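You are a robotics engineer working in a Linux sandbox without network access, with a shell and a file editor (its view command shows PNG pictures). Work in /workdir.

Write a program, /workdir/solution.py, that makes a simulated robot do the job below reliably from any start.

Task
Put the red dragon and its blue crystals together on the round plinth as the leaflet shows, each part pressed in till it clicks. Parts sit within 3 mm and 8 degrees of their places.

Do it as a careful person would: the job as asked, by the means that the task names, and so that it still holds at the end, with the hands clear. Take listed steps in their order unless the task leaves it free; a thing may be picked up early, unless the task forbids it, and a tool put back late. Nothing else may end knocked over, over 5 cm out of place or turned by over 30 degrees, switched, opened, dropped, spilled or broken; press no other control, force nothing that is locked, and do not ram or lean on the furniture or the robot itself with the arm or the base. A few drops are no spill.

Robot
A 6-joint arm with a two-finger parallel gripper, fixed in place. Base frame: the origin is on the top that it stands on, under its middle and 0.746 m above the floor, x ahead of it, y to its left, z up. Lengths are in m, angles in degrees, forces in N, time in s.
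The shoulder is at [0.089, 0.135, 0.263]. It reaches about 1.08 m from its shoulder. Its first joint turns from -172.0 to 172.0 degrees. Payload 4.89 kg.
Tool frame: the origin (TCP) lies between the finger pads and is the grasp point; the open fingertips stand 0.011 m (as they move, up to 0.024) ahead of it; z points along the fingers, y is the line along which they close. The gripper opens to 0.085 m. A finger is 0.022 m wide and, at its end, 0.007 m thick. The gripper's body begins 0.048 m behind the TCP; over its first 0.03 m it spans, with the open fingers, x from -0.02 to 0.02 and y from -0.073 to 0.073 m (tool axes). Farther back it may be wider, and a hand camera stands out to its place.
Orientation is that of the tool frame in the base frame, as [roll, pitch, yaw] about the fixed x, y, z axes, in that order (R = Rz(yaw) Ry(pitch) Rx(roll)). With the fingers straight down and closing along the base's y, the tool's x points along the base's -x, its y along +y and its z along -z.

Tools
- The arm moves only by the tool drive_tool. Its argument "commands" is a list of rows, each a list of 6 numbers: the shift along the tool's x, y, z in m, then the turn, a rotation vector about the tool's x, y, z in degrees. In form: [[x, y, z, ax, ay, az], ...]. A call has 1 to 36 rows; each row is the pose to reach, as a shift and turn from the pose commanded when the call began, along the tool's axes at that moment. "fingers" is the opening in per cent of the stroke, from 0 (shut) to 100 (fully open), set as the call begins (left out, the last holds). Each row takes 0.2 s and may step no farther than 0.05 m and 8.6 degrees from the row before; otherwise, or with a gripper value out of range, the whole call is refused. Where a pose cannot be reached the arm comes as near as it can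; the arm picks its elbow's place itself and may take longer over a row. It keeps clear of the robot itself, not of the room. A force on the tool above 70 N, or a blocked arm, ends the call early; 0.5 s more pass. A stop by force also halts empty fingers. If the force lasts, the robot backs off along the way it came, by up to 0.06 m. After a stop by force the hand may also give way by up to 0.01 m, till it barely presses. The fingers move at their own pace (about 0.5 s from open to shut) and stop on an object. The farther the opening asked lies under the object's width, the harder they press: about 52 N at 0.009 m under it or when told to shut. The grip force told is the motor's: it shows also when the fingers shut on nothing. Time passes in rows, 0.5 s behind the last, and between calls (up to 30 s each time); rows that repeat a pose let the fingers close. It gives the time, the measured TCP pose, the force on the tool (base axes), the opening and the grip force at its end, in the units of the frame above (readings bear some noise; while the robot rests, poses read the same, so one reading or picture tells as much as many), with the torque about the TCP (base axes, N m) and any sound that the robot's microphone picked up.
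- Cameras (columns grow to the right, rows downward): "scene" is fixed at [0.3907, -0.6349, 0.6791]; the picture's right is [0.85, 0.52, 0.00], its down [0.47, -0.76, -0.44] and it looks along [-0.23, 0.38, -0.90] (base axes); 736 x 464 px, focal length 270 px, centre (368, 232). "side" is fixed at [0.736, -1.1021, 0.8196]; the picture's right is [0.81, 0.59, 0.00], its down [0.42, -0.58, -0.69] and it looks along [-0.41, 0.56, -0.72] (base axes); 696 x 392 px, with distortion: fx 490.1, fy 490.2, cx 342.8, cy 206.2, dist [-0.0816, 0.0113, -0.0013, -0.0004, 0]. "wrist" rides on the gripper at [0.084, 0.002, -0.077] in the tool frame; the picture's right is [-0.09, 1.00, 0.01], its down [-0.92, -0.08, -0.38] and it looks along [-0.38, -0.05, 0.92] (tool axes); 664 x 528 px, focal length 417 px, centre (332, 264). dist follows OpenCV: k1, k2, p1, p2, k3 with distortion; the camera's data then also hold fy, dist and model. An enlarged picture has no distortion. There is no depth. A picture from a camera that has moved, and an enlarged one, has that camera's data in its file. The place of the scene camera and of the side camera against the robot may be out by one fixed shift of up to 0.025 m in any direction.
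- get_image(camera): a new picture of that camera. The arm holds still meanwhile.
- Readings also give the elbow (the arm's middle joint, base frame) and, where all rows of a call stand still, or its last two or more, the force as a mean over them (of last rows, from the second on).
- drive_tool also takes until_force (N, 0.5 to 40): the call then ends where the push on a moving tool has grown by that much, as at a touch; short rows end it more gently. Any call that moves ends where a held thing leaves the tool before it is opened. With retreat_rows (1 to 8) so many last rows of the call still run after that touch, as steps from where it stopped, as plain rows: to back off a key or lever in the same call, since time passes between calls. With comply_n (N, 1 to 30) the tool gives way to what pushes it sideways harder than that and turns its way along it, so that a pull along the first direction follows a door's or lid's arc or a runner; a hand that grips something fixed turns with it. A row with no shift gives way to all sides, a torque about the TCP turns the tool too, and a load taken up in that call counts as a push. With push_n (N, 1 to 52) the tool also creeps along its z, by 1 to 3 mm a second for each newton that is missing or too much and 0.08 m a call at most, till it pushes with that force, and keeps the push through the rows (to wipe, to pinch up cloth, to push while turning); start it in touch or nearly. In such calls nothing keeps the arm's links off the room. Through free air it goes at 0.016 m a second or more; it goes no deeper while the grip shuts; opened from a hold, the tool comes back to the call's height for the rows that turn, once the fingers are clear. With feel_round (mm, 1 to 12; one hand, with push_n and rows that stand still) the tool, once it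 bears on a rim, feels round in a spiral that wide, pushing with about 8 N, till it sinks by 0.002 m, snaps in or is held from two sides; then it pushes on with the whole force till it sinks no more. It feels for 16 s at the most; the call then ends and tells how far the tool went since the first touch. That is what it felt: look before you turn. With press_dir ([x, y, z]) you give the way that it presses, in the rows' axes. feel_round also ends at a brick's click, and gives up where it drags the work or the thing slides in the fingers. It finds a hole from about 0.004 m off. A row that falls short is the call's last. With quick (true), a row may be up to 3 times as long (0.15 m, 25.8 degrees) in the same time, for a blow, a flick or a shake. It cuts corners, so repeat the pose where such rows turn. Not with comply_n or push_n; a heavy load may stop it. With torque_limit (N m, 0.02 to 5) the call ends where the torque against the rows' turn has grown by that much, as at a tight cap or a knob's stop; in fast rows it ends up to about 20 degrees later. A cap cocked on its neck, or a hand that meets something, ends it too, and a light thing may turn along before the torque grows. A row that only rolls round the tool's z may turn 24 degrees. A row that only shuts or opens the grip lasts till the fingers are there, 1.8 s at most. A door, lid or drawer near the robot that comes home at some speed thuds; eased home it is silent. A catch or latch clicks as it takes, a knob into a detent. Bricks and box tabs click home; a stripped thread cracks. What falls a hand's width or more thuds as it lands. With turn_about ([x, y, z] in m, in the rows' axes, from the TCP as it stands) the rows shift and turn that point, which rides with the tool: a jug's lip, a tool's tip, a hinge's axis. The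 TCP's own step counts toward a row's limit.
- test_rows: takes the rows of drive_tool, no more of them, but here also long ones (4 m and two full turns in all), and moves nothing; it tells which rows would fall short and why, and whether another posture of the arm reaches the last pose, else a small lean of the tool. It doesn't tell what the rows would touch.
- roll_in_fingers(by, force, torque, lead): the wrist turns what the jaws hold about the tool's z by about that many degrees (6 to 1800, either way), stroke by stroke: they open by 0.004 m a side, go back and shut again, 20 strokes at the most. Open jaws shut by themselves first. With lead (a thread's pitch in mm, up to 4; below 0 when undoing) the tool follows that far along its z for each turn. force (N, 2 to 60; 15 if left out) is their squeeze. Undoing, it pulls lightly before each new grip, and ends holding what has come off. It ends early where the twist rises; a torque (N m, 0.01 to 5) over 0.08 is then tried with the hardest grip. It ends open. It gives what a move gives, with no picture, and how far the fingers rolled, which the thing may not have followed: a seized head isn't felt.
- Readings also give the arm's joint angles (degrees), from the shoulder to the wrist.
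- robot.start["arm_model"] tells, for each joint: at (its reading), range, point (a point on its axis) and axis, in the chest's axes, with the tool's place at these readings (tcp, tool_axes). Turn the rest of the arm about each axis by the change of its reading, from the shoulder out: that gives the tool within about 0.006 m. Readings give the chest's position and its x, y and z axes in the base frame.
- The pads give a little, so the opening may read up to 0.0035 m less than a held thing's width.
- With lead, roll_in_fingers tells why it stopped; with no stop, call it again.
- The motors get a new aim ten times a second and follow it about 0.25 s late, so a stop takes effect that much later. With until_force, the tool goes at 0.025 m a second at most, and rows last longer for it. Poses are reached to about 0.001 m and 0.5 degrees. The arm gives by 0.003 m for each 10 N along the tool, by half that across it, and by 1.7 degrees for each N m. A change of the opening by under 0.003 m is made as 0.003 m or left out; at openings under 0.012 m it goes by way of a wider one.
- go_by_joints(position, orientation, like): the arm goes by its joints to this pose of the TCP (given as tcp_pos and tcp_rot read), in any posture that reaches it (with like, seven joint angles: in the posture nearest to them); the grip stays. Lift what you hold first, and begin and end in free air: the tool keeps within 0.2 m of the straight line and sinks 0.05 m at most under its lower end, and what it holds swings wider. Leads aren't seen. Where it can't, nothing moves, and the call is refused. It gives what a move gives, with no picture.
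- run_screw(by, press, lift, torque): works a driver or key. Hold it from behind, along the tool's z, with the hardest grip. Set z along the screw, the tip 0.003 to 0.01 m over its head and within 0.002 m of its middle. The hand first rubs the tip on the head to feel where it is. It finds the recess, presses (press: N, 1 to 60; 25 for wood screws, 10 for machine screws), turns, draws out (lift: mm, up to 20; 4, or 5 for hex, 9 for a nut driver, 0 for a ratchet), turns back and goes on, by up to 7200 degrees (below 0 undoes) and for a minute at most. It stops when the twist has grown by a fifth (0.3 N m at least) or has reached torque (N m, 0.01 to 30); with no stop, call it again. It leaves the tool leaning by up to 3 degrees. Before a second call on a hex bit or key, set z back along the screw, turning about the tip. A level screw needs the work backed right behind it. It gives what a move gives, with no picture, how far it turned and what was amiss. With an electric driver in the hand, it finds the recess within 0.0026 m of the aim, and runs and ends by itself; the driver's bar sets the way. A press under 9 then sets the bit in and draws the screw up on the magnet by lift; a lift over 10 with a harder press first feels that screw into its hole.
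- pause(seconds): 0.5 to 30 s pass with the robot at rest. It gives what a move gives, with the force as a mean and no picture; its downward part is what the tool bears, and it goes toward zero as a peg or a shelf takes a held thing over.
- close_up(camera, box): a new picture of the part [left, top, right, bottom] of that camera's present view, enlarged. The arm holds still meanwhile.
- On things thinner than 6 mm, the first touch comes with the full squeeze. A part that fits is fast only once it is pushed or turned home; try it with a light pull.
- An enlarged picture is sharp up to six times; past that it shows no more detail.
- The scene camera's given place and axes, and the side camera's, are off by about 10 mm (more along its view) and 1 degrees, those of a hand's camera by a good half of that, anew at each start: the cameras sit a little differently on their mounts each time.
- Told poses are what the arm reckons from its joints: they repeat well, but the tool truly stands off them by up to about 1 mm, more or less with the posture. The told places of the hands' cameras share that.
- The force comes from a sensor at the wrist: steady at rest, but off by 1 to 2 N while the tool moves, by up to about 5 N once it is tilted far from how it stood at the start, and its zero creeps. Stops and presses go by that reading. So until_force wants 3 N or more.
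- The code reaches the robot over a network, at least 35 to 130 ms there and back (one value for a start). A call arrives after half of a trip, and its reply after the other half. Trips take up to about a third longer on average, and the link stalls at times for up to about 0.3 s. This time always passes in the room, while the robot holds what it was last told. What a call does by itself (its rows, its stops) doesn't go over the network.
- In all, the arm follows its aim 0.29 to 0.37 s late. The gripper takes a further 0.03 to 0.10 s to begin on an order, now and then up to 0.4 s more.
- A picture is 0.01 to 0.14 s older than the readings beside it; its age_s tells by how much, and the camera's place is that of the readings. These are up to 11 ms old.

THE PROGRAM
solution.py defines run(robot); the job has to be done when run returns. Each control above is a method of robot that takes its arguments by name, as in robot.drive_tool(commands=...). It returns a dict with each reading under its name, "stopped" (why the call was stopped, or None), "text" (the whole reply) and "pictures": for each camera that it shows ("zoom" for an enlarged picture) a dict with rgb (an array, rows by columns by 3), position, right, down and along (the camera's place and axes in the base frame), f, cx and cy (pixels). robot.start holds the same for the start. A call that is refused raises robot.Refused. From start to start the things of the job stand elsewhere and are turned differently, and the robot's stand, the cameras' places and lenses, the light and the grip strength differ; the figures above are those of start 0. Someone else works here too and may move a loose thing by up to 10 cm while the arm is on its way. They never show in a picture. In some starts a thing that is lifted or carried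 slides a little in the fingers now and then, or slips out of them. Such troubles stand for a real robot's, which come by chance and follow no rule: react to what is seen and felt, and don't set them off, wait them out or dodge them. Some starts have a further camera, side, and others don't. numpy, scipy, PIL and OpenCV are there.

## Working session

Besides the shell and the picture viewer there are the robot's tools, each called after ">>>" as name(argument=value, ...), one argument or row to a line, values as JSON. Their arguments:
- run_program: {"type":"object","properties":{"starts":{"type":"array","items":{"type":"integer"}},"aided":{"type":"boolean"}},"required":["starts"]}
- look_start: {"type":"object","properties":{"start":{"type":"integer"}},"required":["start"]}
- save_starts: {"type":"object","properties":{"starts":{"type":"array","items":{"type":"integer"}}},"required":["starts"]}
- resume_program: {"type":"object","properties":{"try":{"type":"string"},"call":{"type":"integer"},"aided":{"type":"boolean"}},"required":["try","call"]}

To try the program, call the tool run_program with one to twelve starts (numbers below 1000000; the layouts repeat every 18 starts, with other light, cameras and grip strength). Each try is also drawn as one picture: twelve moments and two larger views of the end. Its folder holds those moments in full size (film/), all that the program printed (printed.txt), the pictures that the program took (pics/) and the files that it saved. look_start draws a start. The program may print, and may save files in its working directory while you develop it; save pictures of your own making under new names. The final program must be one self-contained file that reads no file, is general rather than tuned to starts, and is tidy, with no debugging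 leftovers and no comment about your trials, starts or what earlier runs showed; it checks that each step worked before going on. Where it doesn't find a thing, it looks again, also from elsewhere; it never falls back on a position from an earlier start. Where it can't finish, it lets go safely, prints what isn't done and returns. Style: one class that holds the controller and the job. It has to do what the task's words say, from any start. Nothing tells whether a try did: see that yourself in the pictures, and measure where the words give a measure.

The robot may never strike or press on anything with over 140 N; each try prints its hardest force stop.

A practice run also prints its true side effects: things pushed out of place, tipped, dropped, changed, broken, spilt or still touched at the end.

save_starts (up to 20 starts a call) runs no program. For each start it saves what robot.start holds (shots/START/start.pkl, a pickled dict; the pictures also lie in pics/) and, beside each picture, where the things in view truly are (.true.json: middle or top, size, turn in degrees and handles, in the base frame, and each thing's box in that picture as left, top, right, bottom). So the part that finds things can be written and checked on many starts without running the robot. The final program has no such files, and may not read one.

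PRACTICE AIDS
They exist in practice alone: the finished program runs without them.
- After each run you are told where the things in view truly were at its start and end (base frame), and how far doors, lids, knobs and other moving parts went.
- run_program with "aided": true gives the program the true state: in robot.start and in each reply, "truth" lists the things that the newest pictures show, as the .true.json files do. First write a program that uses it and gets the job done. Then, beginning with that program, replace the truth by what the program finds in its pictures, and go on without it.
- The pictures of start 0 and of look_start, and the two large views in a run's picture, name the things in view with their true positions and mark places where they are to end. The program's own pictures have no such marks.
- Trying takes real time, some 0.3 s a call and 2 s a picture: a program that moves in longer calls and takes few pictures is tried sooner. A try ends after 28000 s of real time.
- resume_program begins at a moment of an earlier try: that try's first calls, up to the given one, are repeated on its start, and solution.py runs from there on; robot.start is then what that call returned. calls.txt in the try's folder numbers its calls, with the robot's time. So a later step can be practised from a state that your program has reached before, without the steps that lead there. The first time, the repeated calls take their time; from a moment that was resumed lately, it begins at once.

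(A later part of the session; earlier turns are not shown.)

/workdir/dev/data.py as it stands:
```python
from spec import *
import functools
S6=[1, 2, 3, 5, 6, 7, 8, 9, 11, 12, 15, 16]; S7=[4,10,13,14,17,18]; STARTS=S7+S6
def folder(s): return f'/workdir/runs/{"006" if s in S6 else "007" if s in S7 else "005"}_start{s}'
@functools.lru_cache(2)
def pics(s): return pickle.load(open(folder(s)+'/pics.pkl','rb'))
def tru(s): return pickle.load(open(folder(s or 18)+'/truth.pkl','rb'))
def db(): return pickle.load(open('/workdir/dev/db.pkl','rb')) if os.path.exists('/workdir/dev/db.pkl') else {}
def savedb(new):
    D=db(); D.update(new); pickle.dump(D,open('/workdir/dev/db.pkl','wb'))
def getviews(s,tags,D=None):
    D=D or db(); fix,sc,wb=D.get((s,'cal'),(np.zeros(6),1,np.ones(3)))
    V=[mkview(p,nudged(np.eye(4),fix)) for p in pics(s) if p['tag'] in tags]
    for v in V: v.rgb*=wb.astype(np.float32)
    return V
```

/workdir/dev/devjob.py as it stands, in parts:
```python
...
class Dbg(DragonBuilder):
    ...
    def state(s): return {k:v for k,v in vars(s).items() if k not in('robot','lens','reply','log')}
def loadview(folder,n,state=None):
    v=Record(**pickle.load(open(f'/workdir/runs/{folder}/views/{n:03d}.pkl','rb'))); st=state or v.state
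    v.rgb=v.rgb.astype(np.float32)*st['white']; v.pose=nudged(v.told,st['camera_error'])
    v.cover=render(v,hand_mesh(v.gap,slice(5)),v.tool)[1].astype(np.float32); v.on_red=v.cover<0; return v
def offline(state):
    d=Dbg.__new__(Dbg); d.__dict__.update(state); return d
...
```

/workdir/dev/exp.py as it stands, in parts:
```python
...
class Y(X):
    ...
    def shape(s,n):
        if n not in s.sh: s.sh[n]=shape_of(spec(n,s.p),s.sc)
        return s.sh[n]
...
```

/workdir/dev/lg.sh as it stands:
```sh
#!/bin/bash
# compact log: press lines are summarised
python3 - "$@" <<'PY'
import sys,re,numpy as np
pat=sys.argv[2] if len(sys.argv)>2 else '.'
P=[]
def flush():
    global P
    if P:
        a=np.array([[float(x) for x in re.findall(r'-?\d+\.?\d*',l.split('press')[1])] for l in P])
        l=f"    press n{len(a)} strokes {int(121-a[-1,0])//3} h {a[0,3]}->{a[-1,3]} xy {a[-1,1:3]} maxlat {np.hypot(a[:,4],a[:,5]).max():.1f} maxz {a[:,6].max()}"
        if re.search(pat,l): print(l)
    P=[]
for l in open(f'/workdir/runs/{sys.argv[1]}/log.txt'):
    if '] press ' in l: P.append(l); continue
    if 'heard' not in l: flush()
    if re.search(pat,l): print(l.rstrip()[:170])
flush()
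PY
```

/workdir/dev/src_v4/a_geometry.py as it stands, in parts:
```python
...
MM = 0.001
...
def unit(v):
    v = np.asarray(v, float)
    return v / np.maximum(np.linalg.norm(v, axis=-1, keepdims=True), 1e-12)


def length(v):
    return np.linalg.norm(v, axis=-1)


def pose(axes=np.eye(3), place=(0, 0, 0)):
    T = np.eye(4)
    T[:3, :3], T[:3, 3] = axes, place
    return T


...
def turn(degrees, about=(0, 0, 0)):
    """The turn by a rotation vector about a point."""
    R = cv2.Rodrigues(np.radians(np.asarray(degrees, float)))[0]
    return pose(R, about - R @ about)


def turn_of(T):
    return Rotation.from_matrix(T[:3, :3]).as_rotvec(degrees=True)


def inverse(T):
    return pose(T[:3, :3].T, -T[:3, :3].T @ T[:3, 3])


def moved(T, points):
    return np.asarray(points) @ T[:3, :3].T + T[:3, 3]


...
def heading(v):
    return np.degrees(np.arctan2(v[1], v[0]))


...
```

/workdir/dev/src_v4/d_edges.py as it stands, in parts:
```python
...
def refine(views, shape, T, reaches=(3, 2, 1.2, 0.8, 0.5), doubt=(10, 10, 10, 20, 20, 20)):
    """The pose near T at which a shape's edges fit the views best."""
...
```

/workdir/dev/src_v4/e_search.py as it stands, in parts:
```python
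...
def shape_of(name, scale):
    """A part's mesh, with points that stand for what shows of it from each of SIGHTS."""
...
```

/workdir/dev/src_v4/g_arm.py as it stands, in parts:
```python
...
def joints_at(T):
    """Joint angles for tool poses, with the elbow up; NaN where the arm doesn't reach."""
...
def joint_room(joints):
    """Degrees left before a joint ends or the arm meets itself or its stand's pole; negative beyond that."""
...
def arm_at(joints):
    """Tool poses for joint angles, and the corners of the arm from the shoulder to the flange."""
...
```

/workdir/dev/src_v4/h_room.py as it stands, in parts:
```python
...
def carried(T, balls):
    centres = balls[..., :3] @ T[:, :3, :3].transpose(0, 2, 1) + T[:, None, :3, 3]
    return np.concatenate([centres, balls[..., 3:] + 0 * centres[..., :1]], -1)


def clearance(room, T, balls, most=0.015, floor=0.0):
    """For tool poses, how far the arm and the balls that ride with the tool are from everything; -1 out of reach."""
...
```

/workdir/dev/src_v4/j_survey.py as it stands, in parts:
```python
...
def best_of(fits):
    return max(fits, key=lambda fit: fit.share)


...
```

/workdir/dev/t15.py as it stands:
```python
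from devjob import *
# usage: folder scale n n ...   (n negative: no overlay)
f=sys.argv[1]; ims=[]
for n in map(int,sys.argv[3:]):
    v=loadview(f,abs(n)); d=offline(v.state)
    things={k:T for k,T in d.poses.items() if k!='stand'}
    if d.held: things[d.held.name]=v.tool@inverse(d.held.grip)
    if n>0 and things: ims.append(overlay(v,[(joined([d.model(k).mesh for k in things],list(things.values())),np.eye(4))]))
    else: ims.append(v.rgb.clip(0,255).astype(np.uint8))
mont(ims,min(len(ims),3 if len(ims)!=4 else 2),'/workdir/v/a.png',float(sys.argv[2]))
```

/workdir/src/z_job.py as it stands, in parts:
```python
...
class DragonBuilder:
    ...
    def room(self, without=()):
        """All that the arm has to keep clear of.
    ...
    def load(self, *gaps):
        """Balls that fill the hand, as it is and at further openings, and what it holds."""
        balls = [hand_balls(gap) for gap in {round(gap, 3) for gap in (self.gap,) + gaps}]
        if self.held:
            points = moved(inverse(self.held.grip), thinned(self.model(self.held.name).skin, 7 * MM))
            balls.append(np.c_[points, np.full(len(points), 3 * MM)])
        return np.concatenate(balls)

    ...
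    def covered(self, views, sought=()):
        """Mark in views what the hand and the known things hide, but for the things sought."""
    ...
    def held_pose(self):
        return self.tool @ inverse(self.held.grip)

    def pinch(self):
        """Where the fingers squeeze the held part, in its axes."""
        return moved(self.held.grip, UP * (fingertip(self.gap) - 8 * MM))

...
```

```bash
cd /workdir/dev && cat > t31.py <<'E'
from devjob import *
f=sys.argv[1]
for n in map(int,sys.argv[2:]):
    v=loadview(f,n); d=offline(v.state)
    w=[t for t in v.truth if 'wing' in t['name']]
    t=min(w,key=lambda t:length(np.array(t['centre'])-v.tool[:3,3]))
    T=v.tool@inverse(d.held.grip) if d.held else d.poses['left wing']
    print(n,{k:t[k] for k in t if k not in('box','name')},'\n    believed',T[:3,3].round(4),heading(T[:,0]).round(1),T[:3,2].round(3),'tcp',v.tool[:3,3].round(4))
E
python3 t31.py 037_start57 103 104 105 106 107 108 109 110 112 118 137 139
```

```text
103 {'centre': [0.326, 0.179, 0.057], 'size': [0.109, 0.019, 0.104], 'yaw': 176.0, 'tilt': 2, 'foot_top_z': [0.003, 0.111]} 
    believed [0.3743 0.1775 0.0151] 174.8 [-0.042 -0.007  0.999] tcp [0.376  0.1258 0.1825]
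104 {'centre': [0.326, 0.179, 0.057], 'size': [0.109, 0.019, 0.104], 'yaw': 176.0, 'tilt': 2, 'foot_top_z': [0.003, 0.111]} 
    believed [0.374  0.178  0.0153] 174.8 [-0.04  -0.007  0.999] tcp [0.3783 0.1762 0.0964]
105 {'centre': [0.325, 0.178, 0.082], 'size': [0.109, 0.019, 0.104], 'yaw': 176.0, 'tilt': 2, 'foot_top_z': [0.028, 0.136]} 
    believed [0.3734 0.178  0.0409] 174.7 [-0.042 -0.01   0.999] tcp [0.3709 0.1766 0.0882]
106 {'centre': [0.49, 0.212, 0.141], 'size': [0.109, 0.019, 0.104], 'yaw': 180.0, 'tilt': 2, 'foot_top_z': [0.088, 0.194]} 
    believed [0.5364 0.2132 0.0982] 178.5 [0.004 0.003 1.   ] tcp [0.5357 0.2137 0.1453]
107 {'centre': [0.491, 0.213, 0.167], 'size': [0.109, 0.019, 0.104], 'yaw': 180.0, 'tilt': 2, 'foot_top_z': [0.114, 0.22]} 
    believed [0.5338 0.2157 0.1207] 177.9 [ 0.072 -0.043  0.996] tcp [0.5366 0.2139 0.1711]
108 {'centre': [0.491, 0.21, 0.141], 'size': [0.109, 0.019, 0.104], 'yaw': -179.0, 'tilt': 4, 'foot_top_z': [0.086, 0.197]} 
    believed [0.5368 0.2121 0.0988] 178.7 [-0.004 -0.002  1.   ] tcp [0.5357 0.2123 0.1493]
109 {'centre': [0.485, 0.211, 0.146], 'size': [0.109, 0.019, 0.104], 'yaw': -179.0, 'tilt': 7, 'foot_top_z': [0.087, 0.205]} 
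    believed [0.5321 0.2126 0.1062] 178.7 [-0.     0.004  1.   ] tcp [0.5313 0.2128 0.1566]
110 {'centre': [0.752, 0.2, 0.077], 'size': [0.109, 0.019, 0.104], 'yaw': 88.0, 'tilt': 6, 'foot_top_z': [0.019, 0.135]} 
    believed [0.7519 0.154  0.0363] 86.6 [0.004 0.003 1.   ] tcp [0.752  0.1542 0.0868]
112 {'centre': [0.707, 0.152, 0.079], 'size': [0.109, 0.019, 0.104], 'yaw': 178.0, 'tilt': 4, 'foot_top_z': [0.024, 0.135]} 
    believed [0.7526 0.1525 0.0369] 176.5 [0.003 0.    1.   ] tcp [0.7539 0.1525 0.0868]
118 {'centre': [0.334, 0.259, 0.079], 'size': [0.109, 0.019, 0.104], 'yaw': 178.0, 'tilt': 3, 'foot_top_z': [0.025, 0.134]} 
    believed [0.3797 0.259  0.0374] 176.0 [ 0.    -0.006  1.   ] tcp [0.3816 0.2588 0.0857]
137 {'centre': [0.491, 0.21, 0.142], 'size': [0.109, 0.019, 0.104], 'yaw': -180.0, 'tilt': 1, 'foot_top_z': [0.089, 0.195]} 
    believed [0.5374 0.2119 0.0987] 179.0 [ 0.008 -0.002  1.   ] tcp [0.533  0.2117 0.1464]
139 {'centre': [0.49, 0.21, 0.119], 'size': [0.109, 0.019, 0.104], 'yaw': 180.0, 'tilt': 0, 'foot_top_z': [0.067, 0.171]} 
    believed [0.5374 0.2126 0.0768] 178.4 [-0.004 -0.003  1.   ] tcp [0.448  0.2575 0.25  ]
```

```bash
cd /workdir/dev && cat ../src/a_geometry.py | sed -n 15,83p; cat > t32.py <<'E'
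from devjob import *
import glob
from multiprocessing import Pool
def one(f):
    out=[]; last=None
    for p in sorted(glob.glob(f+'/views/*.pkl')):
        v=Record(**pickle.load(open(p,'rb'))); st=v.state; h=st['held']
        if not h or not getattr(v,'truth',None): last=None; continue
        key=h.name.split()[-1]
        w=[t for t in v.truth if key in t['name']]
        if not w: continue
        t=min(w,key=lambda t:length(np.array(t['centre'])-v.tool[:3,3]))
        c=moved(inverse(v.tool),np.array(t['centre']))/MM
        if last is not None and last[0]==h.name and 2.2<length(c-last[1])<30:
            out.append(f"{f[-11:]} p{v.n} {h.name} d {(c-last[1]).round(1)} down {(-v.tool[2,:3]).round(2)} c {c.round()} gap {last[2]*1e3:.1f} {v.gap*1e3:.1f}")
        last=h.name,c,v.gap
    return out
with Pool(4) as P:
    for o in P.map(one,sorted(glob.glob('/workdir/runs/03[5-7]_*'))):
        for l in o: print(l)
E
nproc; python3 t32.py
```

```text
UP = np.array([0.0, 0.0, 1.0])


# ---------------------------------------------------------------- poses

def unit(v):
    v = np.asarray(v, float)
    return v / np.maximum(np.linalg.norm(v, axis=-1, keepdims=True), 1e-12)


def length(v):
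    return np.linalg.norm(v, axis=-1)


def pose(axes=np.eye(3), place=(0, 0, 0)):
    T = np.eye(4)
    T[:3, :3], T[:3, 3] = axes, place
    return T


def shift(v):
    return pose(place=v)


def turn(degrees, about=(0, 0, 0)):
    """The turn by a rotation vector about a point."""
    R = cv2.Rodrigues(np.radians(np.asarray(degrees, float)))[0]
    return pose(R, about - R @ about)


def turn_of(T):
    return Rotation.from_matrix(T[:3, :3]).as_rotvec(degrees=True)


def inverse(T):
    return pose(T[:3, :3].T, -T[:3, :3].T @ T[:3, 3])


def moved(T, points):
    return np.asarray(points) @ T[:3, :3].T + T[:3, 3]


def nudged(T, step, about=(0, 0, 0)):
    """T after a small step (mm, degrees) in its own axes."""
    return T @ shift(np.asarray(step[:3]) * MM) @ turn(step[3:6], about)


def apart(A, B):
    """Distance and angle between two poses."""
    return length(A[:3, 3] - B[:3, 3]), length(turn_of(inverse(A) @ B))


def angle(a, b):
    return np.degrees(np.arccos(np.clip((unit(a) * unit(b)).sum(-1), -1, 1)))


def heading(v):
    return np.degrees(np.arctan2(v[1], v[0]))


def level(place, yaw):
    return shift(place) @ turn(UP * yaw)


def directions(count):
    """Evenly spread unit vectors."""
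    k = np.arange(count) + 0.5
    z, around = 1 - 2 * k / count, k * np.pi * (3 - 5 ** 0.5)
    return np.c_[np.sqrt(1 - z * z) * np.cos(around), np.sqrt(1 - z * z) * np.sin(around), z]
2
036_start14 p33 crystal d [ 0.7 -1.   1.8] down [0.71 0.   0.71] c [-11.  -1.  16.] gap 19.6 19.6
036_start14 p65 tail d [-1.4 -3.3 -1. ] down [ 0.64 -0.67  0.36] c [26. -8. -7.] gap 8.8 8.8
036_start15 p78 body d [-3.9 -0.7 -0.4] down [-0.71  0.03  0.7 ] c [-8.  3. 54.] gap 14.0 13.6
036_start17 p77 tail d [3.9 2.4 4.1] down [-0.96  0.13  0.26] c [ -1. -28.  37.] gap 10.4 9.6
/036_start9 p99 right wing d [-0.5 -0.5  2.1] down [ 0.87 -0.08  0.49] c [-32. -20.  52.] gap 13.6 13.6
037_start54 p69 right wing d [ 0.9 -3.2  0.5] down [-0.25  0.    0.97] c [-41.  -7. -10.] gap 13.6 13.3
037_start55 p34 crystal d [ 1.8 -0.7 -3.6] down [-0.96 -0.02  0.29] c [ 2. -0. 18.] gap 19.1 19.1
037_start55 p43 body d [-2.8 -1.5  0.5] down [-0.87  0.01  0.5 ] c [-19.   2.  47.] gap 12.2 12.2
037_start55 p57 tail d [0.6 0.7 2. ] down [-0.11  0.27  0.96] c [44. 27.  8.] gap 6.8 6.5
037_start57 p109 left wing d [1.2 0.5 2.8] down [-0.18  0.01  0.98] c [44. -3. 19.] gap 12.2 12.2
037_start58 p106 neck d [ 0.8 -2.1 -0.5] down [-0.86 -0.09  0.51] c [-13.   3.  32.] gap 17.3 16.7
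037_start64 p39 crystal d [0.5 1.7 1.3] down [0.51 0.01 0.86] c [-9.  1.  9.] gap 20.4 20.4
037_start68 p66 tail d [-2.6 -1.5  0.8] down [ 0.1  -0.06  0.99] c [ 1. -7. 10.] gap 15.2 14.0
037_start68 p141 left wing d [0.1 1.4 2.6] down [-0.14 -0.07  0.99] c [43. -2. 18.] gap 12.8 12.8
037_start68 p142 left wing d [ 0.3 -0.5 -2.9] down [-0.15 -0.04  0.99] c [43. -2. 15.] gap 12.8 12.8
```

```bash
cd /workdir && for f in runs/03[5-7]_*; do grep -h -B3 "in hand" $f/log.txt | grep -A1 gripped | grep "in hand" | sed "s|^|${f:5} |"; done | python3 -c "
import sys,re,numpy as np
n=0
for l in sys.stdin:
    a=[float(x) for x in re.findall(r'-?\d+\.?\d*',l.split('in hand')[1])]
    n+=1
    if np.linalg.norm(a[1:4])>1.8 or np.linalg.norm(a[4:7])>3.5 or a[0]<0.66: print(l.strip())
print(n)"; grep -h -A12 "plan .* wing" runs/03[5-7]_*/log.txt | grep "in hand" | awk '{print $5}' | sort -n | tr '\n' ' '
```

```text
035_start10 [223s p39] in hand 0.69 [-0.4 1.2 -0.1] [-1.8 -0.7 6.8] gap 12.7
035_start10 [303s p52] in hand 0.58 [-24.8 -7.3 26.9] [-11. 21.6 10.4] gap 12.7
035_start10 [378s p65] in hand 0.8 [-0.9 -1.9 -0.3] [-0.5 -1.7 0.8] gap 11.2
035_start12 [186s p34] in hand 0.98 [0.5 0.7 0.2] [ 4.9 -2.9 -8.9] gap 10.8
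035_start12 [303s p52] in hand 0.83 [0.5 0.5 0.3] [ 1. -2.1 -3. ] gap 11.5
035_start5 [212s p40] in hand 0.8 [-0.8 0.6 -2.1] [-0.6 5.9 0.6] gap 13.9
035_start6 [206s p39] in hand 0.86 [-0.6 -0.3 1.1] [ 0.2 -0.7 -3.9] gap 11.6
036_start13 [165s p32] in hand 0.91 [ 4.3 1.4 -1.7] [ 1.8 -6.8 19.2] gap 11.2
036_start13 [259s p44] in hand 0.65 [ 0.4 0.2 -0.5] [-0.1 -0.2 0.1] gap 73.0
036_start13 [302s p50] in hand 0.63 [ 0.1 1.3 -1.8] [ 1.2 -0.6 0. ] gap 14.1
036_start13 [427s p64] in hand 0.0 [0. 0. 0.] [0. 0. 0.] gap 11.5
036_start14 [422s p64] in hand 0.3 [-2.4 0.9 0.1] [-0.2 1.4 -1.9] gap 8.8
036_start14 [572s p82] in hand 0.53 [-0.3 0.4 0.1] [ 0.3 -0. 0. ] gap 12.8
036_start14 [713s p98] in hand 0.92 [-0.4 2.9 0.5] [ 4. -0. 1.4] gap 19.6
036_start14 [947s p128] in hand 0.87 [-0.8 3. -1.2] [7.6 4.3 6. ] gap 6.4
036_start15 [358s p63] in hand 0.63 [-0.1 2.4 -2.3] [ 1.8 -0.4 -0.3] gap 13.6
036_start15 [449s p77] in hand 0.75 [ 0.1 1.6 -2. ] [ 1.3 -0.3 -0.4] gap 14.0
036_start15 [550s p91] in hand 0.8 [ 1.7 -0.7 -0. ] [-0.1 0.2 2.3] gap 9.9
036_start16 [859s p115] in hand 0.86 [-0.3 4.1 -1.6] [7.1 1.9 2.7] gap 6.7
036_start17 [395s p64] in hand 0.67 [-0.2 1.3 -2.4] [ 0.6 -0.5 -0.2] gap 13.3
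036_start17 [502s p76] in hand 0.68 [ 2.2 -0.9 2. ] [-2.3 -0.7 2.3] gap 10.4
036_start17 [603s p90] in hand 0.69 [ 2.6 0.4 -2.5] [2.1 0.1 2.4] gap 8.9
036_start17 [714s p102] in hand 0.55 [ 1.8 -0.2 -1.1] [-1.1 -1.6 0.1] gap 12.9
036_start17 [857s p118] in hand 0.94 [ 0. -0.4 -2.2] [-1.2 0.7 -0.6] gap 15.2
036_start17 [998s p132] in hand 0.92 [ 1.9 2.2 -1.7] [ 3.8 -2.6 3.5] gap 5.9
036_start9 [430s p67] in hand 0.8 [ 6.7 2.4 -6.4] [5.7 0.9 5.5] gap 9.6
036_start9 [660s p98] in hand 0.69 [ 0.1 1.2 -0.2] [-1. -1. 5.7] gap 13.6
036_start9 [1015s p134] in hand 0.85 [-2.1 2.5 -0.1] [ 7.6 9.7 11.9] gap 6.4
037_start54 [212s p39] in hand 0.64 [ 0.9 0.9 -2.5] [ 0.5 -1.2 0.1] gap 14.0
037_start55 [390s p62] in hand 0.89 [ 7.5 0.9 -6.6] [ 7.6 5.1 10.7] gap 8.3
037_start55 [658s p95] in hand 0.89 [ 0.9 -2.1 -1.2] [-3.3 0.3 -1.7] gap 15.8
037_start55 [803s p112] in hand 0.81 [-0.1 3.1 -1.8] [ 5.3 -0.3 -1.7] gap 6.8
037_start56 [181s p34] in hand 0.97 [-1. -1.7 -0.4] [-2.2 1.9 -3.3] gap 10.3
037_start56 [396s p63] in hand 0.85 [-0.2 -2.2 2.2] [-5.1 -3.1 -3.3] gap 14.8
037_start56 [881s p121] in hand 0.94 [ 0.5 3.1 -2.2] [6.5 0.5 1.6] gap 6.5
037_start57 [478s p78] in hand 0.84 [-8.3 2.6 2.3] [ 3.3 20.3 1.4] gap 10.1
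037_start57 [698s p105] in hand 0.62 [0. 2.9 0.4] [ 1.9 -0.4 0.5] gap 12.2
037_start57 [1344s p144] in hand 0.86 [ 1.4 -1.2 -1.7] [-1.6 -2.4 0.6] gap 14.8
037_start57 [1481s p159] in hand 0.88 [ 2.4 1.3 -1.7] [ 3. -4.5 0.9] gap 6.5
037_start58 [411s p58] in hand 0.79 [ 0.4 2.4 -20.1] [ 0. -0.2 0.9] gap 40.1
037_start58 [783s p105] in hand 0.93 [-0.1 -2. -0.8] [-4.7 0.7 0.4] gap 17.3
037_start58 [908s p120] in hand 0.92 [ 2.4 0.9 -2.5] [-0.7 -7.6 8.9] gap 5.5
037_start62 [887s p121] in hand 0.8 [-0.2 2.1 -0.1] [ 3.2 -0. 2.6] gap 21.6
037_start64 [355s p58] in hand 0.75 [-0.3 1.4 -2.3] [ 0.7 -0.1 -0.2] gap 13.2
037_start65 [528s p99] in hand 0.64 [ 0.1 1.7 -3.1] [ 1.6 -0.5 0. ] gap 12.8
037_start65 [1128s p169] in hand 0.9 [ 1.6 1.6 -1.8] [ 4.3 -2.6 2.8] gap 5.7
037_start66 [147s p32] in hand 0.81 [-1.3 -2.4 -0.2] [-2.7 1.6 -0.1] gap 11.2
037_start66 [306s p52] in hand 0.68 [-0.5 1.7 -3.2] [ 1.7 0. -0.4] gap 14.0
037_start66 [459s p72] in hand 0.82 [ 0.4 -2.2 1.3] [-3.2 -3. -0.8] gap 15.5
037_start66 [496s p78] in hand 0.82 [ 0.1 -2. 1.8] [-4. -3.6 -1.3] gap 15.5
037_start66 [532s p84] in hand 0.83 [ 0. -2.1 2. ] [-4. -3.5 -1.8] gap 15.5
037_start66 [571s p90] in hand 0.84 [-0.3 -1.7 1.9] [-3.5 -3.4 -2.2] gap 15.5
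037_start66 [610s p96] in hand 0.83 [-0.2 -2.1 1.4] [-3.4 -3.9 -2.1] gap 15.5
037_start66 [648s p102] in hand 0.86 [ 0.7 -1.8 1.1] [-3.7 -3.7 -1.1] gap 15.5
037_start66 [686s p108] in hand 0.81 [ 0.2 -2.4 1.2] [-3.8 -3.9 -2. ] gap 15.3
037_start66 [725s p114] in hand 0.82 [ 0.1 -2.4 2. ] [-5. -3. -1.5] gap 16.0
037_start66 [763s p120] in hand 0.85 [ 0.6 -1.7 0.9] [-3.4 -3. -0.7] gap 15.5
037_start66 [802s p126] in hand 0.84 [-0.9 -2. 1.7] [-3.7 -3.6 -3. ] gap 15.5
037_start66 [838s p132] in hand 0.83 [ 0.4 -1.8 1.3] [-3.4 -3. -0.6] gap 15.5
037_start66 [876s p138] in hand 0.8 [-0.9 -2.6 2.3] [-4.8 -3.3 -3.3] gap 15.5
037_start66 [915s p144] in hand 0.85 [ 0.3 -1.4 1.7] [-3.5 -3.3 -1.5] gap 15.5
037_start66 [953s p150] in hand 0.86 [-0.1 -1.9 0.6] [-3.4 -2.5 -1.9] gap 15.5
037_start66 [992s p156] in hand 0.86 [ 0.1 -2.2 1.2] [-3.8 -3.8 -2. ] gap 15.5
037_start67 [422s p66] in hand 0.9 [ 0.4 -2.4 1.7] [-4. -1.8 -0.4] gap 15.6
037_start67 [915s p122] in hand 0.85 [ 4.3 3.5 -2.6] [ 5.4 -8.9 -0.8] gap 7.2
037_start67 [977s p128] in hand 0.9 [ 3.5 3.2 -2.6] [ 4.4 -7.4 -0.7] gap 7.6
037_start68 [144s p31] in hand 0.95 [ 0.3 -2.1 -0. ] [-3.6 -0.1 1.2] gap 10.8
037_start68 [408s p65] in hand 0.85 [-0.3 -2. 1.2] [-3.9 -3.7 -3.4] gap 15.2
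037_start68 [463s p71] in hand 0.97 [ 2.9 -3.8 3.5] [ -6. -20.6 -10.4] gap 12.8
037_start68 [509s p77] in hand 0.82 [ 0.1 -2.1 0.5] [-2.5 -4.7 -2.8] gap 14.4
037_start68 [556s p83] in hand 0.94 [-0.1 -2.5 1.6] [-2.9 -8.4 -8.6] gap 14.8
037_start68 [649s p96] in hand 0.8 [-0.4 -1.7 1.2] [-3.2 -5.6 -4.6] gap 14.8
037_start68 [794s p117] in hand 0.59 [13.2 5.6 -2.1] [ 7.8 8. 29.3] gap 8.8
037_start68 [960s p140] in hand 0.69 [12.2 4.3 7.5] [ 4. -6.8 -0.2] gap 12.8
037_start68 [1274s p180] in hand 0.94 [-0.3 -0. -1.8] [ 0.2 0.2 -0.1] gap 15.2
037_start68 [1394s p195] in hand 0.88 [-0.2 3. -1.2] [7.1 1.7 2.9] gap 6.4
037_start68 [1449s p202] in hand 0.89 [0.2 1.3 0.7] [ 6.9 -1.7 -0.3] gap 23.2
037_start69 [305s p52] in hand 0.68 [-0.3 1.9 -2.9] [ 2. 0.3 -0.9] gap 13.9
037_start69 [462s p76] in hand 0.79 [-0.6 -1.9 1.7] [-3.2 -4.7 -4.2] gap 15.1
037_start69 [822s p120] in hand 0.85 [ 1.8 1.1 -2.2] [ 2.4 -3.5 5.5] gap 6.5
242
0.5 0.53 0.54 0.55 0.58 0.62 0.67 0.69 0.69 0.69 0.69 0.69 0.7 0.7 0.7 0.71 0.71 0.71 0.71 0.72 0.72 0.72 0.73 0.73 0.73 0.73 0.73 0.74 0.74 0.74 0.74 0.75 0.75 0.75 0.76 0.76 0.76 0.76 0.76 0.76 0.77 0.77 0.77 0.77 0.78 0.78 0.78 0.79 0.79 0.79 0.79 0.79 0.8 0.8 0.8 0.8 0.8 0.8 0.8 0.8 0.81 0.81 0.82 0.82 0.82 0.82 0.82 0.82 0.83 0.84 0.84 0.84 0.85 0.86 0.86 0.86 0.86 0.86 0.86 0.86 0.87 0.87 0.88 0.88 0.88 0.88 0.89 0.89 0.89 0.89 0.89 0.9 0.9 0.9 0.9 0.9 0.9 0.91 0.91 0.91 0.92 0.92 0.93 0.93 0.93 0.93 0.93 0.93 0.94 0.94 0.98 
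```

```bash
cd /workdir/dev && ./lg.sh 037_start68 | grep -A14 "p138\] plan"; cat > t33.py <<'E'
from devjob import *
import glob
# index of in-hand views
idx=[]
for f in sorted(glob.glob('/workdir/runs/03[3-9]_*')):
    last=None
    for p in sorted(glob.glob(f+'/views/*.pkl')):
        v=Record(**pickle.load(open(p,'rb'))); h=v.state['held']
        if h: idx.append((f.split('/')[-1],v.n,h.name,last is None,h.grip))
        last=h
pickle.dump(idx,open('held_idx.pkl','wb')); print(len(idx))
E
python3 t33.py; cat > t34.py <<'E'
from devjob import *
idx=pickle.load(open('held_idx.pkl','rb'))
for f,n,name,first,grip in idx:
    if name not in WINGS or not first or grip[2,2]>-0.8: continue
    v=loadview(f,n); d=offline(v.state); d.tool=v.tool; T=d.held_pose(); shape=shape_of(name,d.scale)
    pinned=Record(mesh=shape.mesh,middle=d.pinch()); views=d.covered([v],[name])
    out=[]
    for r in [(0,0,0),(0,0,2),(0,0,-2),(2,0,0),(-2,0,0)]:
        fit=refine(views,pinned,T@turn(r,pinned.middle),(2,2,1.2,.8,.5),(.7,.7,.7,3,3,3)); out.append(fit)
    b=best_of(out); E=inverse(T)@b.pose; E0=inverse(T)@out[0].pose
    print(f,n,name[0],'toward' if (grip[0,0]>0)==(name[0]=='l') else 'away  ',np.round([o.share for o in out],2),(E0[:3,3]/MM).round(1),turn_of(E0).round(1),'|',(E[:3,3]/MM).round(1),turn_of(E).round(1),b.doubt.round(2))
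E
python3 t34.py | sed 's/  */ /g'
```

```text
[946s p138] plan left wing 0.89 ['plinth'] () False
[954s p138] grasp 0 z [ 0.26 0. -0.97] tilt 13.0
[954s p139] pregrasp 0.9 [-0. -0.1 0.5]
[958s p139] gripped 12.8 12.21 [2.7 0.1 0.1]
[960s p140] in hand 0.69 [12.2 4.3 7.5] [ 4. -6.8 -0.2] gap 12.8
[966s p140] carried to plinth 0.33 up [0. 0. 1.] tilt 9.0
[968s p141] in hand 0.77 [-0. -0.3 -1.3] [-1.4 0.2 -2. ] gap 12.8
[968s p141] aim 0.61 [-0.3 -0.2 0.1] -0.07
    press n26 strokes 4 h 12.0->2.4 xy [ 0.7 -0.6] maxlat 4.3 maxz 45.5
[1000s p142] in hand 0.76 [-0.5 -0.1 0.1] [ 0.9 -0. 1. ] gap 12.8
[1000s p142] in hole [ 2.3 -0.3 2.7] [1. 0. 0.9]
[1006s p142] TRUE dragon wing [ 0.21 -0.614 0.126] -> [ 0.181 -0.443 0.011] 155.0 103
[1006s p143] plinth check 0.67 doubted []
[1014s p145] locate left wing 0.39 [ 0.027 110.286] up [ 0.92 -0.26 0.29]
[1031s p149] try left wing 0.76 [ 0.189 -0.443 0.036] 1412 0.06 0.1
566
035_start10 65 r away [0.65 0.65 0.69 0.66 0.65] [ 0.4 -1.1 0.1] [-1.2 -1.4 1. ] | [ 0.4 -1.1 0.1] [-1.2 -1.5 1.1] [0.4 0.46 0.39 0.49 0.34 0.28]
035_start12 52 r away [0.78 0.55 0.79 0.79 0.6 ] [0. 0.6 0.3] [ 1. -1.8 -3.1] | [0. 0.6 0.4] [ 0.8 -1.9 -3.1] [0.34 0.43 0.41 0.55 0.27 0.25]
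036_start14 82 r away [0.53 0.5 0.48 0.52 0.52] [-0.2 0.7 0.1] [ 0.3 0.1 -0.1] | [-0.2 0.7 0.1] [ 0.3 0.1 -0.1] [0.4 0.29 0.59 0.48 0.4 2.52]
036_start14 90 l toward [0.66 0.89 0.56 0.56 0.9 ] [0.3 2.3 0.2] [ 1.1 -0.7 -0.8] | [0.9 0.3 0.5] [-0.8 -1.1 0. ] [0.48 0.3 0.44 0.11 0.8 0.13]
036_start16 85 r away [0.81 0.82 0.68 0.81 0.81] [-0. -0.2 -0.2] [ 0.3 0.3 -0.1] | [ 0. -0.2 -0.2] [ 0.3 0.3 -0.1] [0.37 0.29 0.52 0.17 0.35 0.21]
036_start16 93 l toward [0.76 0.47 0.85 0.81 0.44] [ 0.6 -2. -0.2] [-1. -0.5 0.1] | [ 0.8 -0.3 -0.2] [ 0.4 -0.6 0.3] [0.5 0.3 0.3 0.13 0.51 0.13]
036_start17 102 r away [0.54 0.54 0.51 0.52 0.59] [ 2. -0.4 -1. ] [-1. -2.1 0.4] | [ 1.7 -0.5 -1.3] [-1.1 -1.2 -0.1] [0.55 0.3 0.48 0.49 0.87 2.4 ]
036_start17 110 l toward [0.84 0.87 0.32 0.39 0.87] [ 0.2 -0.4 0.3] [-0.8 -0.4 0.6] | [ 0.7 -0.5 0.3] [-1. -0.7 0.6] [0.43 0.32 0.32 0.18 0.41 0.13]
036_start9 104 r toward [0.59 0.3 0.92 0.44 0.93] [ 1.9 0.3 -0.4] [-0.2 -1.9 -1. ] | [ 0.4 0.1 -0.3] [-0.7 0.4 -0.3] [0.29 0.3 0.35 0.23 0.23 0.15]
036_start9 112 l toward [0.46 0.92 0.44 0.4 0.93] [ 0.8 1.7 -0.3] [ 0.7 -1.4 -0.1] | [0.1 0.1 0.5] [-1.3 -0.3 0.1] [0.51 0.31 0.33 0.11 0.49 0.12]
037_start54 68 r away [0.92 0.91 0.9 0.92 0.92] [ 0.1 -0.3 0. ] [-0.6 -0.5 -1.5] | [ 0.1 -0.3 -0. ] [-0.6 -0.6 -1.3] [0.43 0.29 0.6 0.43 0.84 2.24]
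037_start55 75 r away [0.87 0.88 0.87 0.86 0.87] [-0.1 0.1 -0.3] [-0.7 0.7 -0. ] | [-0. 0.1 -0.3] [-0.9 0.6 2.1] [0.53 0.28 0.58 0.43 0.98 2.55]
037_start55 83 l toward [0.72 0.94 0.43 0.36 0.95] [0. 1.7 0. ] [ 1.3 -0. 0.7] | [ 0.3 -0.4 -0. ] [-1.1 -0.6 0.3] [0.43 0.33 0.53 0.21 0.3 0.13]
037_start56 90 r away [0.73 0.74 0.72 0.72 0.74] [ 0.1 -0.1 -0.1] [-1. 0.2 -0.4] | [ 0.1 -0.1 -0.2] [-1.2 0.3 0.7] [0.49 0.28 0.47 0.21 0.64 0.53]
037_start56 98 l toward [0.92 0.42 0.75 0.8 0.72] [-0.1 -0.2 0.2] [ 0. -0. 0.2] | [-0.1 -0.2 0.2] [ 0. -0. 0.2] [0.51 0.34 0.4 0.21 0.48 0.12]
037_start57 97 r away [0.72 0.73 0.73 0.72 0.72] [-0.6 0.1 0.1] [-0.7 0.9 0.1] | [-0.6 0.1 0.1] [-1. 0.9 2.2] [0.47 0.29 0.47 0.23 0.59 0.51]
037_start57 105 l toward [0.61 0.92 0.28 0.28 0.93] [0.1 2.9 0.3] [ 1.9 -0.4 0.5] | [-0.1 -0.1 0.1] [-1.2 -0.3 0.1] [0.38 0.32 0.39 0.22 0.33 0.11]
037_start57 136 l away [0.75 0.73 0.72 0.7 0.72] [ 0.2 -0.2 0.1] [-0.6 -0.4 0.2] | [ 0.2 -0.2 0.1] [-0.6 -0.4 0.2] [0.46 0.29 0.47 0.25 0.55 0.84]
037_start58 29 l away [0.85 0.85 0.85 0.84 0.83] [1.4 0.2 0.1] [-0.7 -2. 0.4] | [1.4 0.2 0.1] [-0.7 -2. 0.4] [0.5 0.28 0.38 0.22 0.8 0.94]
037_start58 89 r away [0.71 0.7 0.72 0.7 0.72] [-0.2 -0.2 0.1] [0.5 0.3 0.3] | [-0.3 -0.2 0.1] [ 0.6 0.5 -0.6] [0.39 0.29 0.33 0.3 0.66 1.54]
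037_start58 97 l toward [0.9 0.66 0.58 0.52 0.91] [ 0. -0.1 -0. ] [-0.3 -0.5 -0. ] | [-0.2 -0.2 0.1] [-0.3 0.1 0.1] [0.45 0.31 0.43 0.16 0.42 0.13]
037_start62 88 r away [0.75 0.75 0.72 0.74 0.74] [-0.9 0.1 -0.3] [-1. 1.3 1.1] | [-0.9 0.1 -0.3] [-1. 1.3 1.1] [0.57 0.31 0.43 0.41 1.07 2.31]
037_start62 96 l toward [0.57 0.91 0.33 0.33 0.92] [0. 3.7 0.4] [ 2.6 -0.2 0.4] | [0.5 0.2 0.2] [-0.6 -0.5 -0.1] [0.38 0.32 0.22 0.2 0.42 0.14]
037_start62 101 l toward [0.58 0.92 0.35 0.32 0.92] [-0.2 3.5 0.3] [2.6 0.2 0.5] | [0.4 0.2 0.1] [-0.5 -0.3 0. ] [0.37 0.31 0.22 0.2 0.4 0.14]
037_start62 106 l away [0.71 0.7 0.72 0.69 0.71] [0.7 0.8 0.1] [ 0.6 -1.3 -1.6] | [0.7 0.8 0.1] [ 0.4 -1.3 -3.2] [0.51 0.4 0.42 0.58 0.81 2.36]
037_start62 113 l away [0.75 0.76 0.75 0.74 0.75] [0. 0.5 0.1] [ 1.1 0.3 -0.4] | [0. 0.5 0.2] [1.3 0.2 1.3] [0.37 0.29 0.53 0.43 0.33 2.23]
037_start64 84 r away [0.88 0.89 0.88 0.87 0.89] [-1.1 0.1 -0.1] [-0.8 1.5 -0.3] | [-1.1 0.1 -0. ] [-0.8 1.6 -0.1] [0.55 0.29 0.5 0.39 0.99 2.41]
037_start64 92 l toward [0.93 0.4 0.47 0.66 0.48] [0.2 0.2 0.2] [ 0.7 -0.8 0. ] | [0.2 0.2 0.2] [ 0.7 -0.8 0. ] [0.42 0.32 0.31 0.19 0.35 0.13]
037_start65 138 r away [0.73 0.73 0.72 0.75 0.73] [-0.3 0.2 0.3] [-0.5 0.4 -0.2] | [-0.3 0.2 0.3] [-0.5 0.6 -0.3] [0.48 0.28 0.44 0.2 0.6 0.55]
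037_start65 146 l away [0.76 0.75 0.74 0.74 0.78] [ 0.1 -0. 0.2] [-1.1 -0.5 0.3] | [ 0.1 -0. 0.2] [-1.1 -0.6 0.3] [0.44 0.28 0.4 0.2 0.48 0.61]
037_start67 85 r away [0.72 0.72 0.66 0.44 0.71] [0.1 0.2 0.4] [-0.9 -0.3 -1.4] | [0.1 0.2 0.4] [-0.9 -0.3 -1.4] [0.49 0.29 0.48 0.46 0.6 2.25]
037_start67 93 l toward [0.84 0.48 0.5 0.43 0.67] [-0. 0.3 -0. ] [-0.5 -0.1 0.1] | [-0. 0.3 -0. ] [-0.5 -0.1 0.1] [0.42 0.31 0.34 0.15 0.35 0.11]
037_start68 132 r away [0.8 0.79 0.76 0.8 0.78] [-0.6 -0.3 0.1] [-1. 0.7 -0.6] | [-0.6 -0.3 0.1] [-1. 0.7 -0.6] [0.4 0.29 0.52 0.38 0.44 1.67]
037_start68 140 l toward [0.57 0.88 0.53 0.47 0.88] [-0.2 0.3 0.2] [-0.1 0. -0.6] | [-0. -0.5 0.6] [-1.3 -0.5 0.1] [0.35 0.3 0.34 0.15 0.26 0.12]
037_start68 166 l toward [0.58 0.89 0.38 0.43 0.92] [-0.1 0.3 0.5] [-0.9 -0. -1.4] | [0.1 0.3 0.4] [-0.6 -0.3 0.1] [0.37 0.31 0.32 0.17 0.3 0.13]
037_start69 89 r toward [0.57 0.52 0.93 0.45 0.93] [0.2 1.6 0.2] [0.7 0.2 0.2] | [ 0.1 -0. 0.2] [-0.5 0.2 -0.6] [0.38 0.3 0.26 0.13 0.32 0.11]
037_start69 97 l away [0.8 0.77 0.78 0.78 0.78] [ 0.2 0.7 -0.3] [-0.1 -0.4 2.4] | [ 0.2 0.7 -0.3] [-0.1 -0.4 2.4] [0.58 0.37 0.45 0.39 0.75 1.99]
```

```bash
cd /workdir && ls runs/037_start62 | head -30; sed -n '470,492p' runs/037_start62/calls.txt | cut -c1-260; grep -n "stopped" runs/037_*/log.txt | cut -c1-260
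```

```text
calls.txt
film
film.png
log.txt
pics
printed.txt
solution.py
state_body.pkl
state_crystal.pkl
state_head.pkl
state_left_wing.pkl
state_neck.pkl
state_right_wing.pkl
state_tail.pkl
views
470 646.7 s drive_tool
471 648.2 s drive_tool
472 649.9 s drive_tool
473 650.0 s close_up
474 653.5 s drive_tool
475 655.2 s drive_tool
476 656.8 s drive_tool
477 658.1 s drive_tool
478 660.5 s drive_tool
479 662.0 s drive_tool
480 664.1 s drive_tool
481 665.1 s drive_tool
482 667.3 s drive_tool
483 668.8 s drive_tool
484 670.5 s drive_tool
485 672.4 s drive_tool
486 673.3 s drive_tool
487 673.4 s get_image
488 675.1 s drive_tool
489 676.1 s drive_tool
490 676.1 s close_up
491 679.7 s drive_tool
492 680.6 s drive_tool
runs/037_start54/log.txt:191:[568s p75] stopped stopped in row 5: the held thing left the tool; the commanded pose is now the measured one [-1.4, 1.4, -0.3]
runs/037_start54/log.txt:197:[600s p81] SETBACK the arm was stopped on its way
runs/037_start54/log.txt:201:[618s p84] SETBACK the arm was stopped on its way
runs/037_start54/log.txt:205:[636s p87] SETBACK the arm was stopped on its way
runs/037_start54/log.txt:209:[654s p90] SETBACK the arm was stopped on its way
runs/037_start54/log.txt:213:[672s p93] SETBACK the arm was stopped on its way
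runs/037_start54/log.txt:217:[689s p96] SETBACK the arm was stopped on its way
runs/037_start54/log.txt:218:Stopped: the arm was stopped on its way. Not mounted: left wing, neck, head.
runs/037_start55/log.txt:40:[172s p33] stopped stopped in row 1: the force on the tool passed its limit at 71 N (the readings are from after the stop); the c [-0.4, 0.2, -1.9]
runs/037_start56/log.txt:120:[432s p67] stopped stopped in row 5: the held thing left the tool; the commanded pose is now the measured one [-0.1, 0.3, -0.6]
runs/037_start58/log.txt:113:[411s p58] stopped stopped in row 6: the held thing left the tool; the commanded pose is now the measured one [2.3, -1.1, 0.0]
runs/037_start62/log.txt:214:[670s p96] SETBACK the arm was stopped on its way
runs/037_start62/log.txt:222:[717s p101] SETBACK the arm was stopped on its way
runs/037_start65/log.txt:13:[123s p26] stopped t: 126.3 tcp_pos: [-0.0687, 0.2666, 0.1449] tcp_rot: [-162.8, -1.6, -96.6] wrist_force: [0.2, 0.6, -0.2] momen [0.2, 0.6, -0.2]
runs/037_start65/log.txt:14:[127s p26] SETBACK the arm was stopped on its way
runs/037_start65/log.txt:15:[127s p26] stopped t: 128.3 tcp_pos: [-0.0655, 0.2713, 0.1528] tcp_rot: [-163.7, -2.1, -101.9] wrist_force: [-0.6, 0.4, -0.6] mom [-0.6, 0.4, -0.6]
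runs/037_start65/log.txt:28:[247s p52] stopped t: 251.0 tcp_pos: [-0.0705, 0.2673, 0.1449] tcp_rot: [-162.8, -1.3, -96.7] wrist_force: [-0.2, 0.8, 0.3] momen [-0.2, 0.8, 0.3]
runs/037_start65/log.txt:29:[252s p52] SETBACK the arm was stopped on its way
runs/037_start65/log.txt:30:[252s p52] stopped t: 253.2 tcp_pos: [-0.0641, 0.2741, 0.1581] tcp_rot: [-164.3, -3.0, -104.1] wrist_force: [-0.5, 0.5, -0.5] mom [-0.5, 0.5, -0.5]
runs/037_start68/log.txt:165:[606s p88] stopped stopped in row 6: the held thing left the tool; the commanded pose is now the measured one [-0.2, -0.2, -0.5]
runs/037_start68/log.txt:188:[690s p101] stopped stopped in row 5: the held thing left the tool; the commanded pose is now the measured one [-0.6, 0.7, -1.1]
runs/037_start69/log.txt:51:[227s p39] stopped stopped in row 1: the force on the tool passed its limit at 70 N (the readings are from after the stop); the c [3.6, 14.9, 42.7]
```

```bash
cd /workdir/dev && cat > t35.py <<'E'
from devjob import *
for p,r in (([-0.0687, 0.2666, 0.1449],[-162.8, -1.6, -96.6]),([-0.0655, 0.2713, 0.1528],[-163.7, -2.1, -101.9]),([-0.0641, 0.2741, 0.1581],[-164.3, -3.0, -104.1])):
    T=pose(Rotation.from_euler('xyz',r,degrees=True).as_matrix(),p); j=joints_at(T); print(j.round(1),joint_room(j))
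    d=offline(loadview('037_start65',26).state); d.gap=.085
    print(clearance(d.room(),T[None],d.load(),0.1), arm_at(j)[1].round(3), moved(T,[.1,0,-.12]))
    B=carried(T[None],d.load())[0]; c=arm_at(j)[1]
    for a,b in ((0,1),(2,3)):
        u=unit(c[b]-c[a]); t=np.clip((B[:,:3]-c[a])@u,0,length(c[b]-c[a])); print((length(B[:,:3]-c[a]-t[:,None]*u)-B[:,3]).min())
E
python3 t35.py; sed -n 8,16p ../runs/037_start65/log.txt | cut -c1-300;  sed -n 186,200p ../runs/037_start54/log.txt | cut -c1-200; python3 t15.py 037_start54 0.8 79 80 81
```

```text
[102.4  -4.9 144.4 132.2 105.7  19.8] 7.062227901117415
[0.0212] [[-0.071 -0.029  0.263]
 [-0.063 -0.064  0.686]
 [ 0.068 -0.036  0.686]
 [ 0.013  0.213  0.389]
 [-0.118  0.184  0.389]
 [-0.139  0.281  0.376]
 [-0.119  0.277  0.309]] [-0.1151  0.1746  0.2623]
0.1897816181052557
0.12261249241054625
[100.4  -5.8 142.8 128.7 104.3  23. ] 6.1625095106433
[0.0185] [[-0.072 -0.024  0.263]
 [-0.064 -0.067  0.686]
 [ 0.068 -0.043  0.686]
 [ 0.019  0.22   0.399]
 [-0.112  0.196  0.399]
 [-0.13   0.294  0.385]
 [-0.111  0.287  0.318]] [-0.1182  0.1846  0.2716]
0.1955792942305626
0.12389002516432673
[ 99.2  -6.3 141.7 126.3 103.2  23.9] 5.707411180297097
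[0.0171] [[-0.072 -0.021  0.263]
 [-0.065 -0.067  0.685]
 [ 0.067 -0.046  0.685]
 [ 0.023  0.226  0.406]
 [-0.109  0.204  0.406]
 [-0.125  0.302  0.391]
 [-0.107  0.294  0.323]] [-0.1184  0.191   0.2787]
0.19935984945526372
0.1248025215584472
[86s p19] try left wing 0.84 0.87 [0.191 0.371 0.053] (np.float64(0.023400025890709452), np.float64(2.925407100369345))
[96s p21] try neck 0.26 [0.263 0.438 0.005] 95 0.02 0.02
[96s p21] try head 0.83 [0.263 0.438 0.005] 95 0.02 0.02
[108s p23] try neck 0.88 [0.13 0.353 0.012] 133 0.03 0.04
[117s p25] try tail 0.84 [0.042 0.82 0.016] 130 0.03 0.05
[123s p26] stopped t: 126.3 tcp_pos: [-0.0687, 0.2666, 0.1449] tcp_rot: [-162.8, -1.6, -96.6] wrist_force: [0.2, 0.6, -0.2] momen [0.2, 0.6, -0.2]
[127s p26] SETBACK the arm was stopped on its way
[127s p26] stopped t: 128.3 tcp_pos: [-0.0655, 0.2713, 0.1528] tcp_rot: [-163.7, -2.1, -101.9] wrist_force: [-0.6, 0.4, -0.6] mom [-0.6, 0.4, -0.6]
[135s p27] plinth spot [0.052 0.57 0.015] [0.04 0.566 0.015] 0.23
[558s p74] locate left wing 0.83 [0. 0.141] up [-0.04 -0.01 1. ]
[558s p74] plan left wing 0.78 ['plinth'] () False
[564s p74] grasp 0 z [ 0.26 0. -0.97] tilt 13.0
[564s p75] pregrasp 0.94 [-0.3 -0.1 0.4]
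[568s p75] gripped 13.6 12.98 [-1.7 -0.5 0.8]
[568s p75] stopped stopped in row 5: the held thing left the tool; the commanded pose is now the measured one [-1.4, 1.4, -0.3]
[570s p75] SETBACK the left wing slipped out of the fingers
[573s p75] TRUE dragon wing [ 0.207 -0.572 0.132] -> [ 0.173 -0.313 0.011] 140.0 104
[583s p79] try left wing 0.75 [ 0.199 -0.318 0.026] 327 0.05 0.07
[592s p81] locate left wing 0.76 [0. 0.288] up [-0.29 0.93 -0.23]
[592s p81] plan left wing 48.24 ['table', 'table', 'left rack', 'plinth'] () False
[600s p81] SETBACK the arm was stopped on its way
[603s p82] plinth check 0.73 doubted []
[610s p84] locate left wing 0.75 [0. 0.121] up [-0.29 0.93 -0.23]
[610s p84] plan left wing 51.72 ['table', 'table', 'left rack', 'plinth'] () False
```

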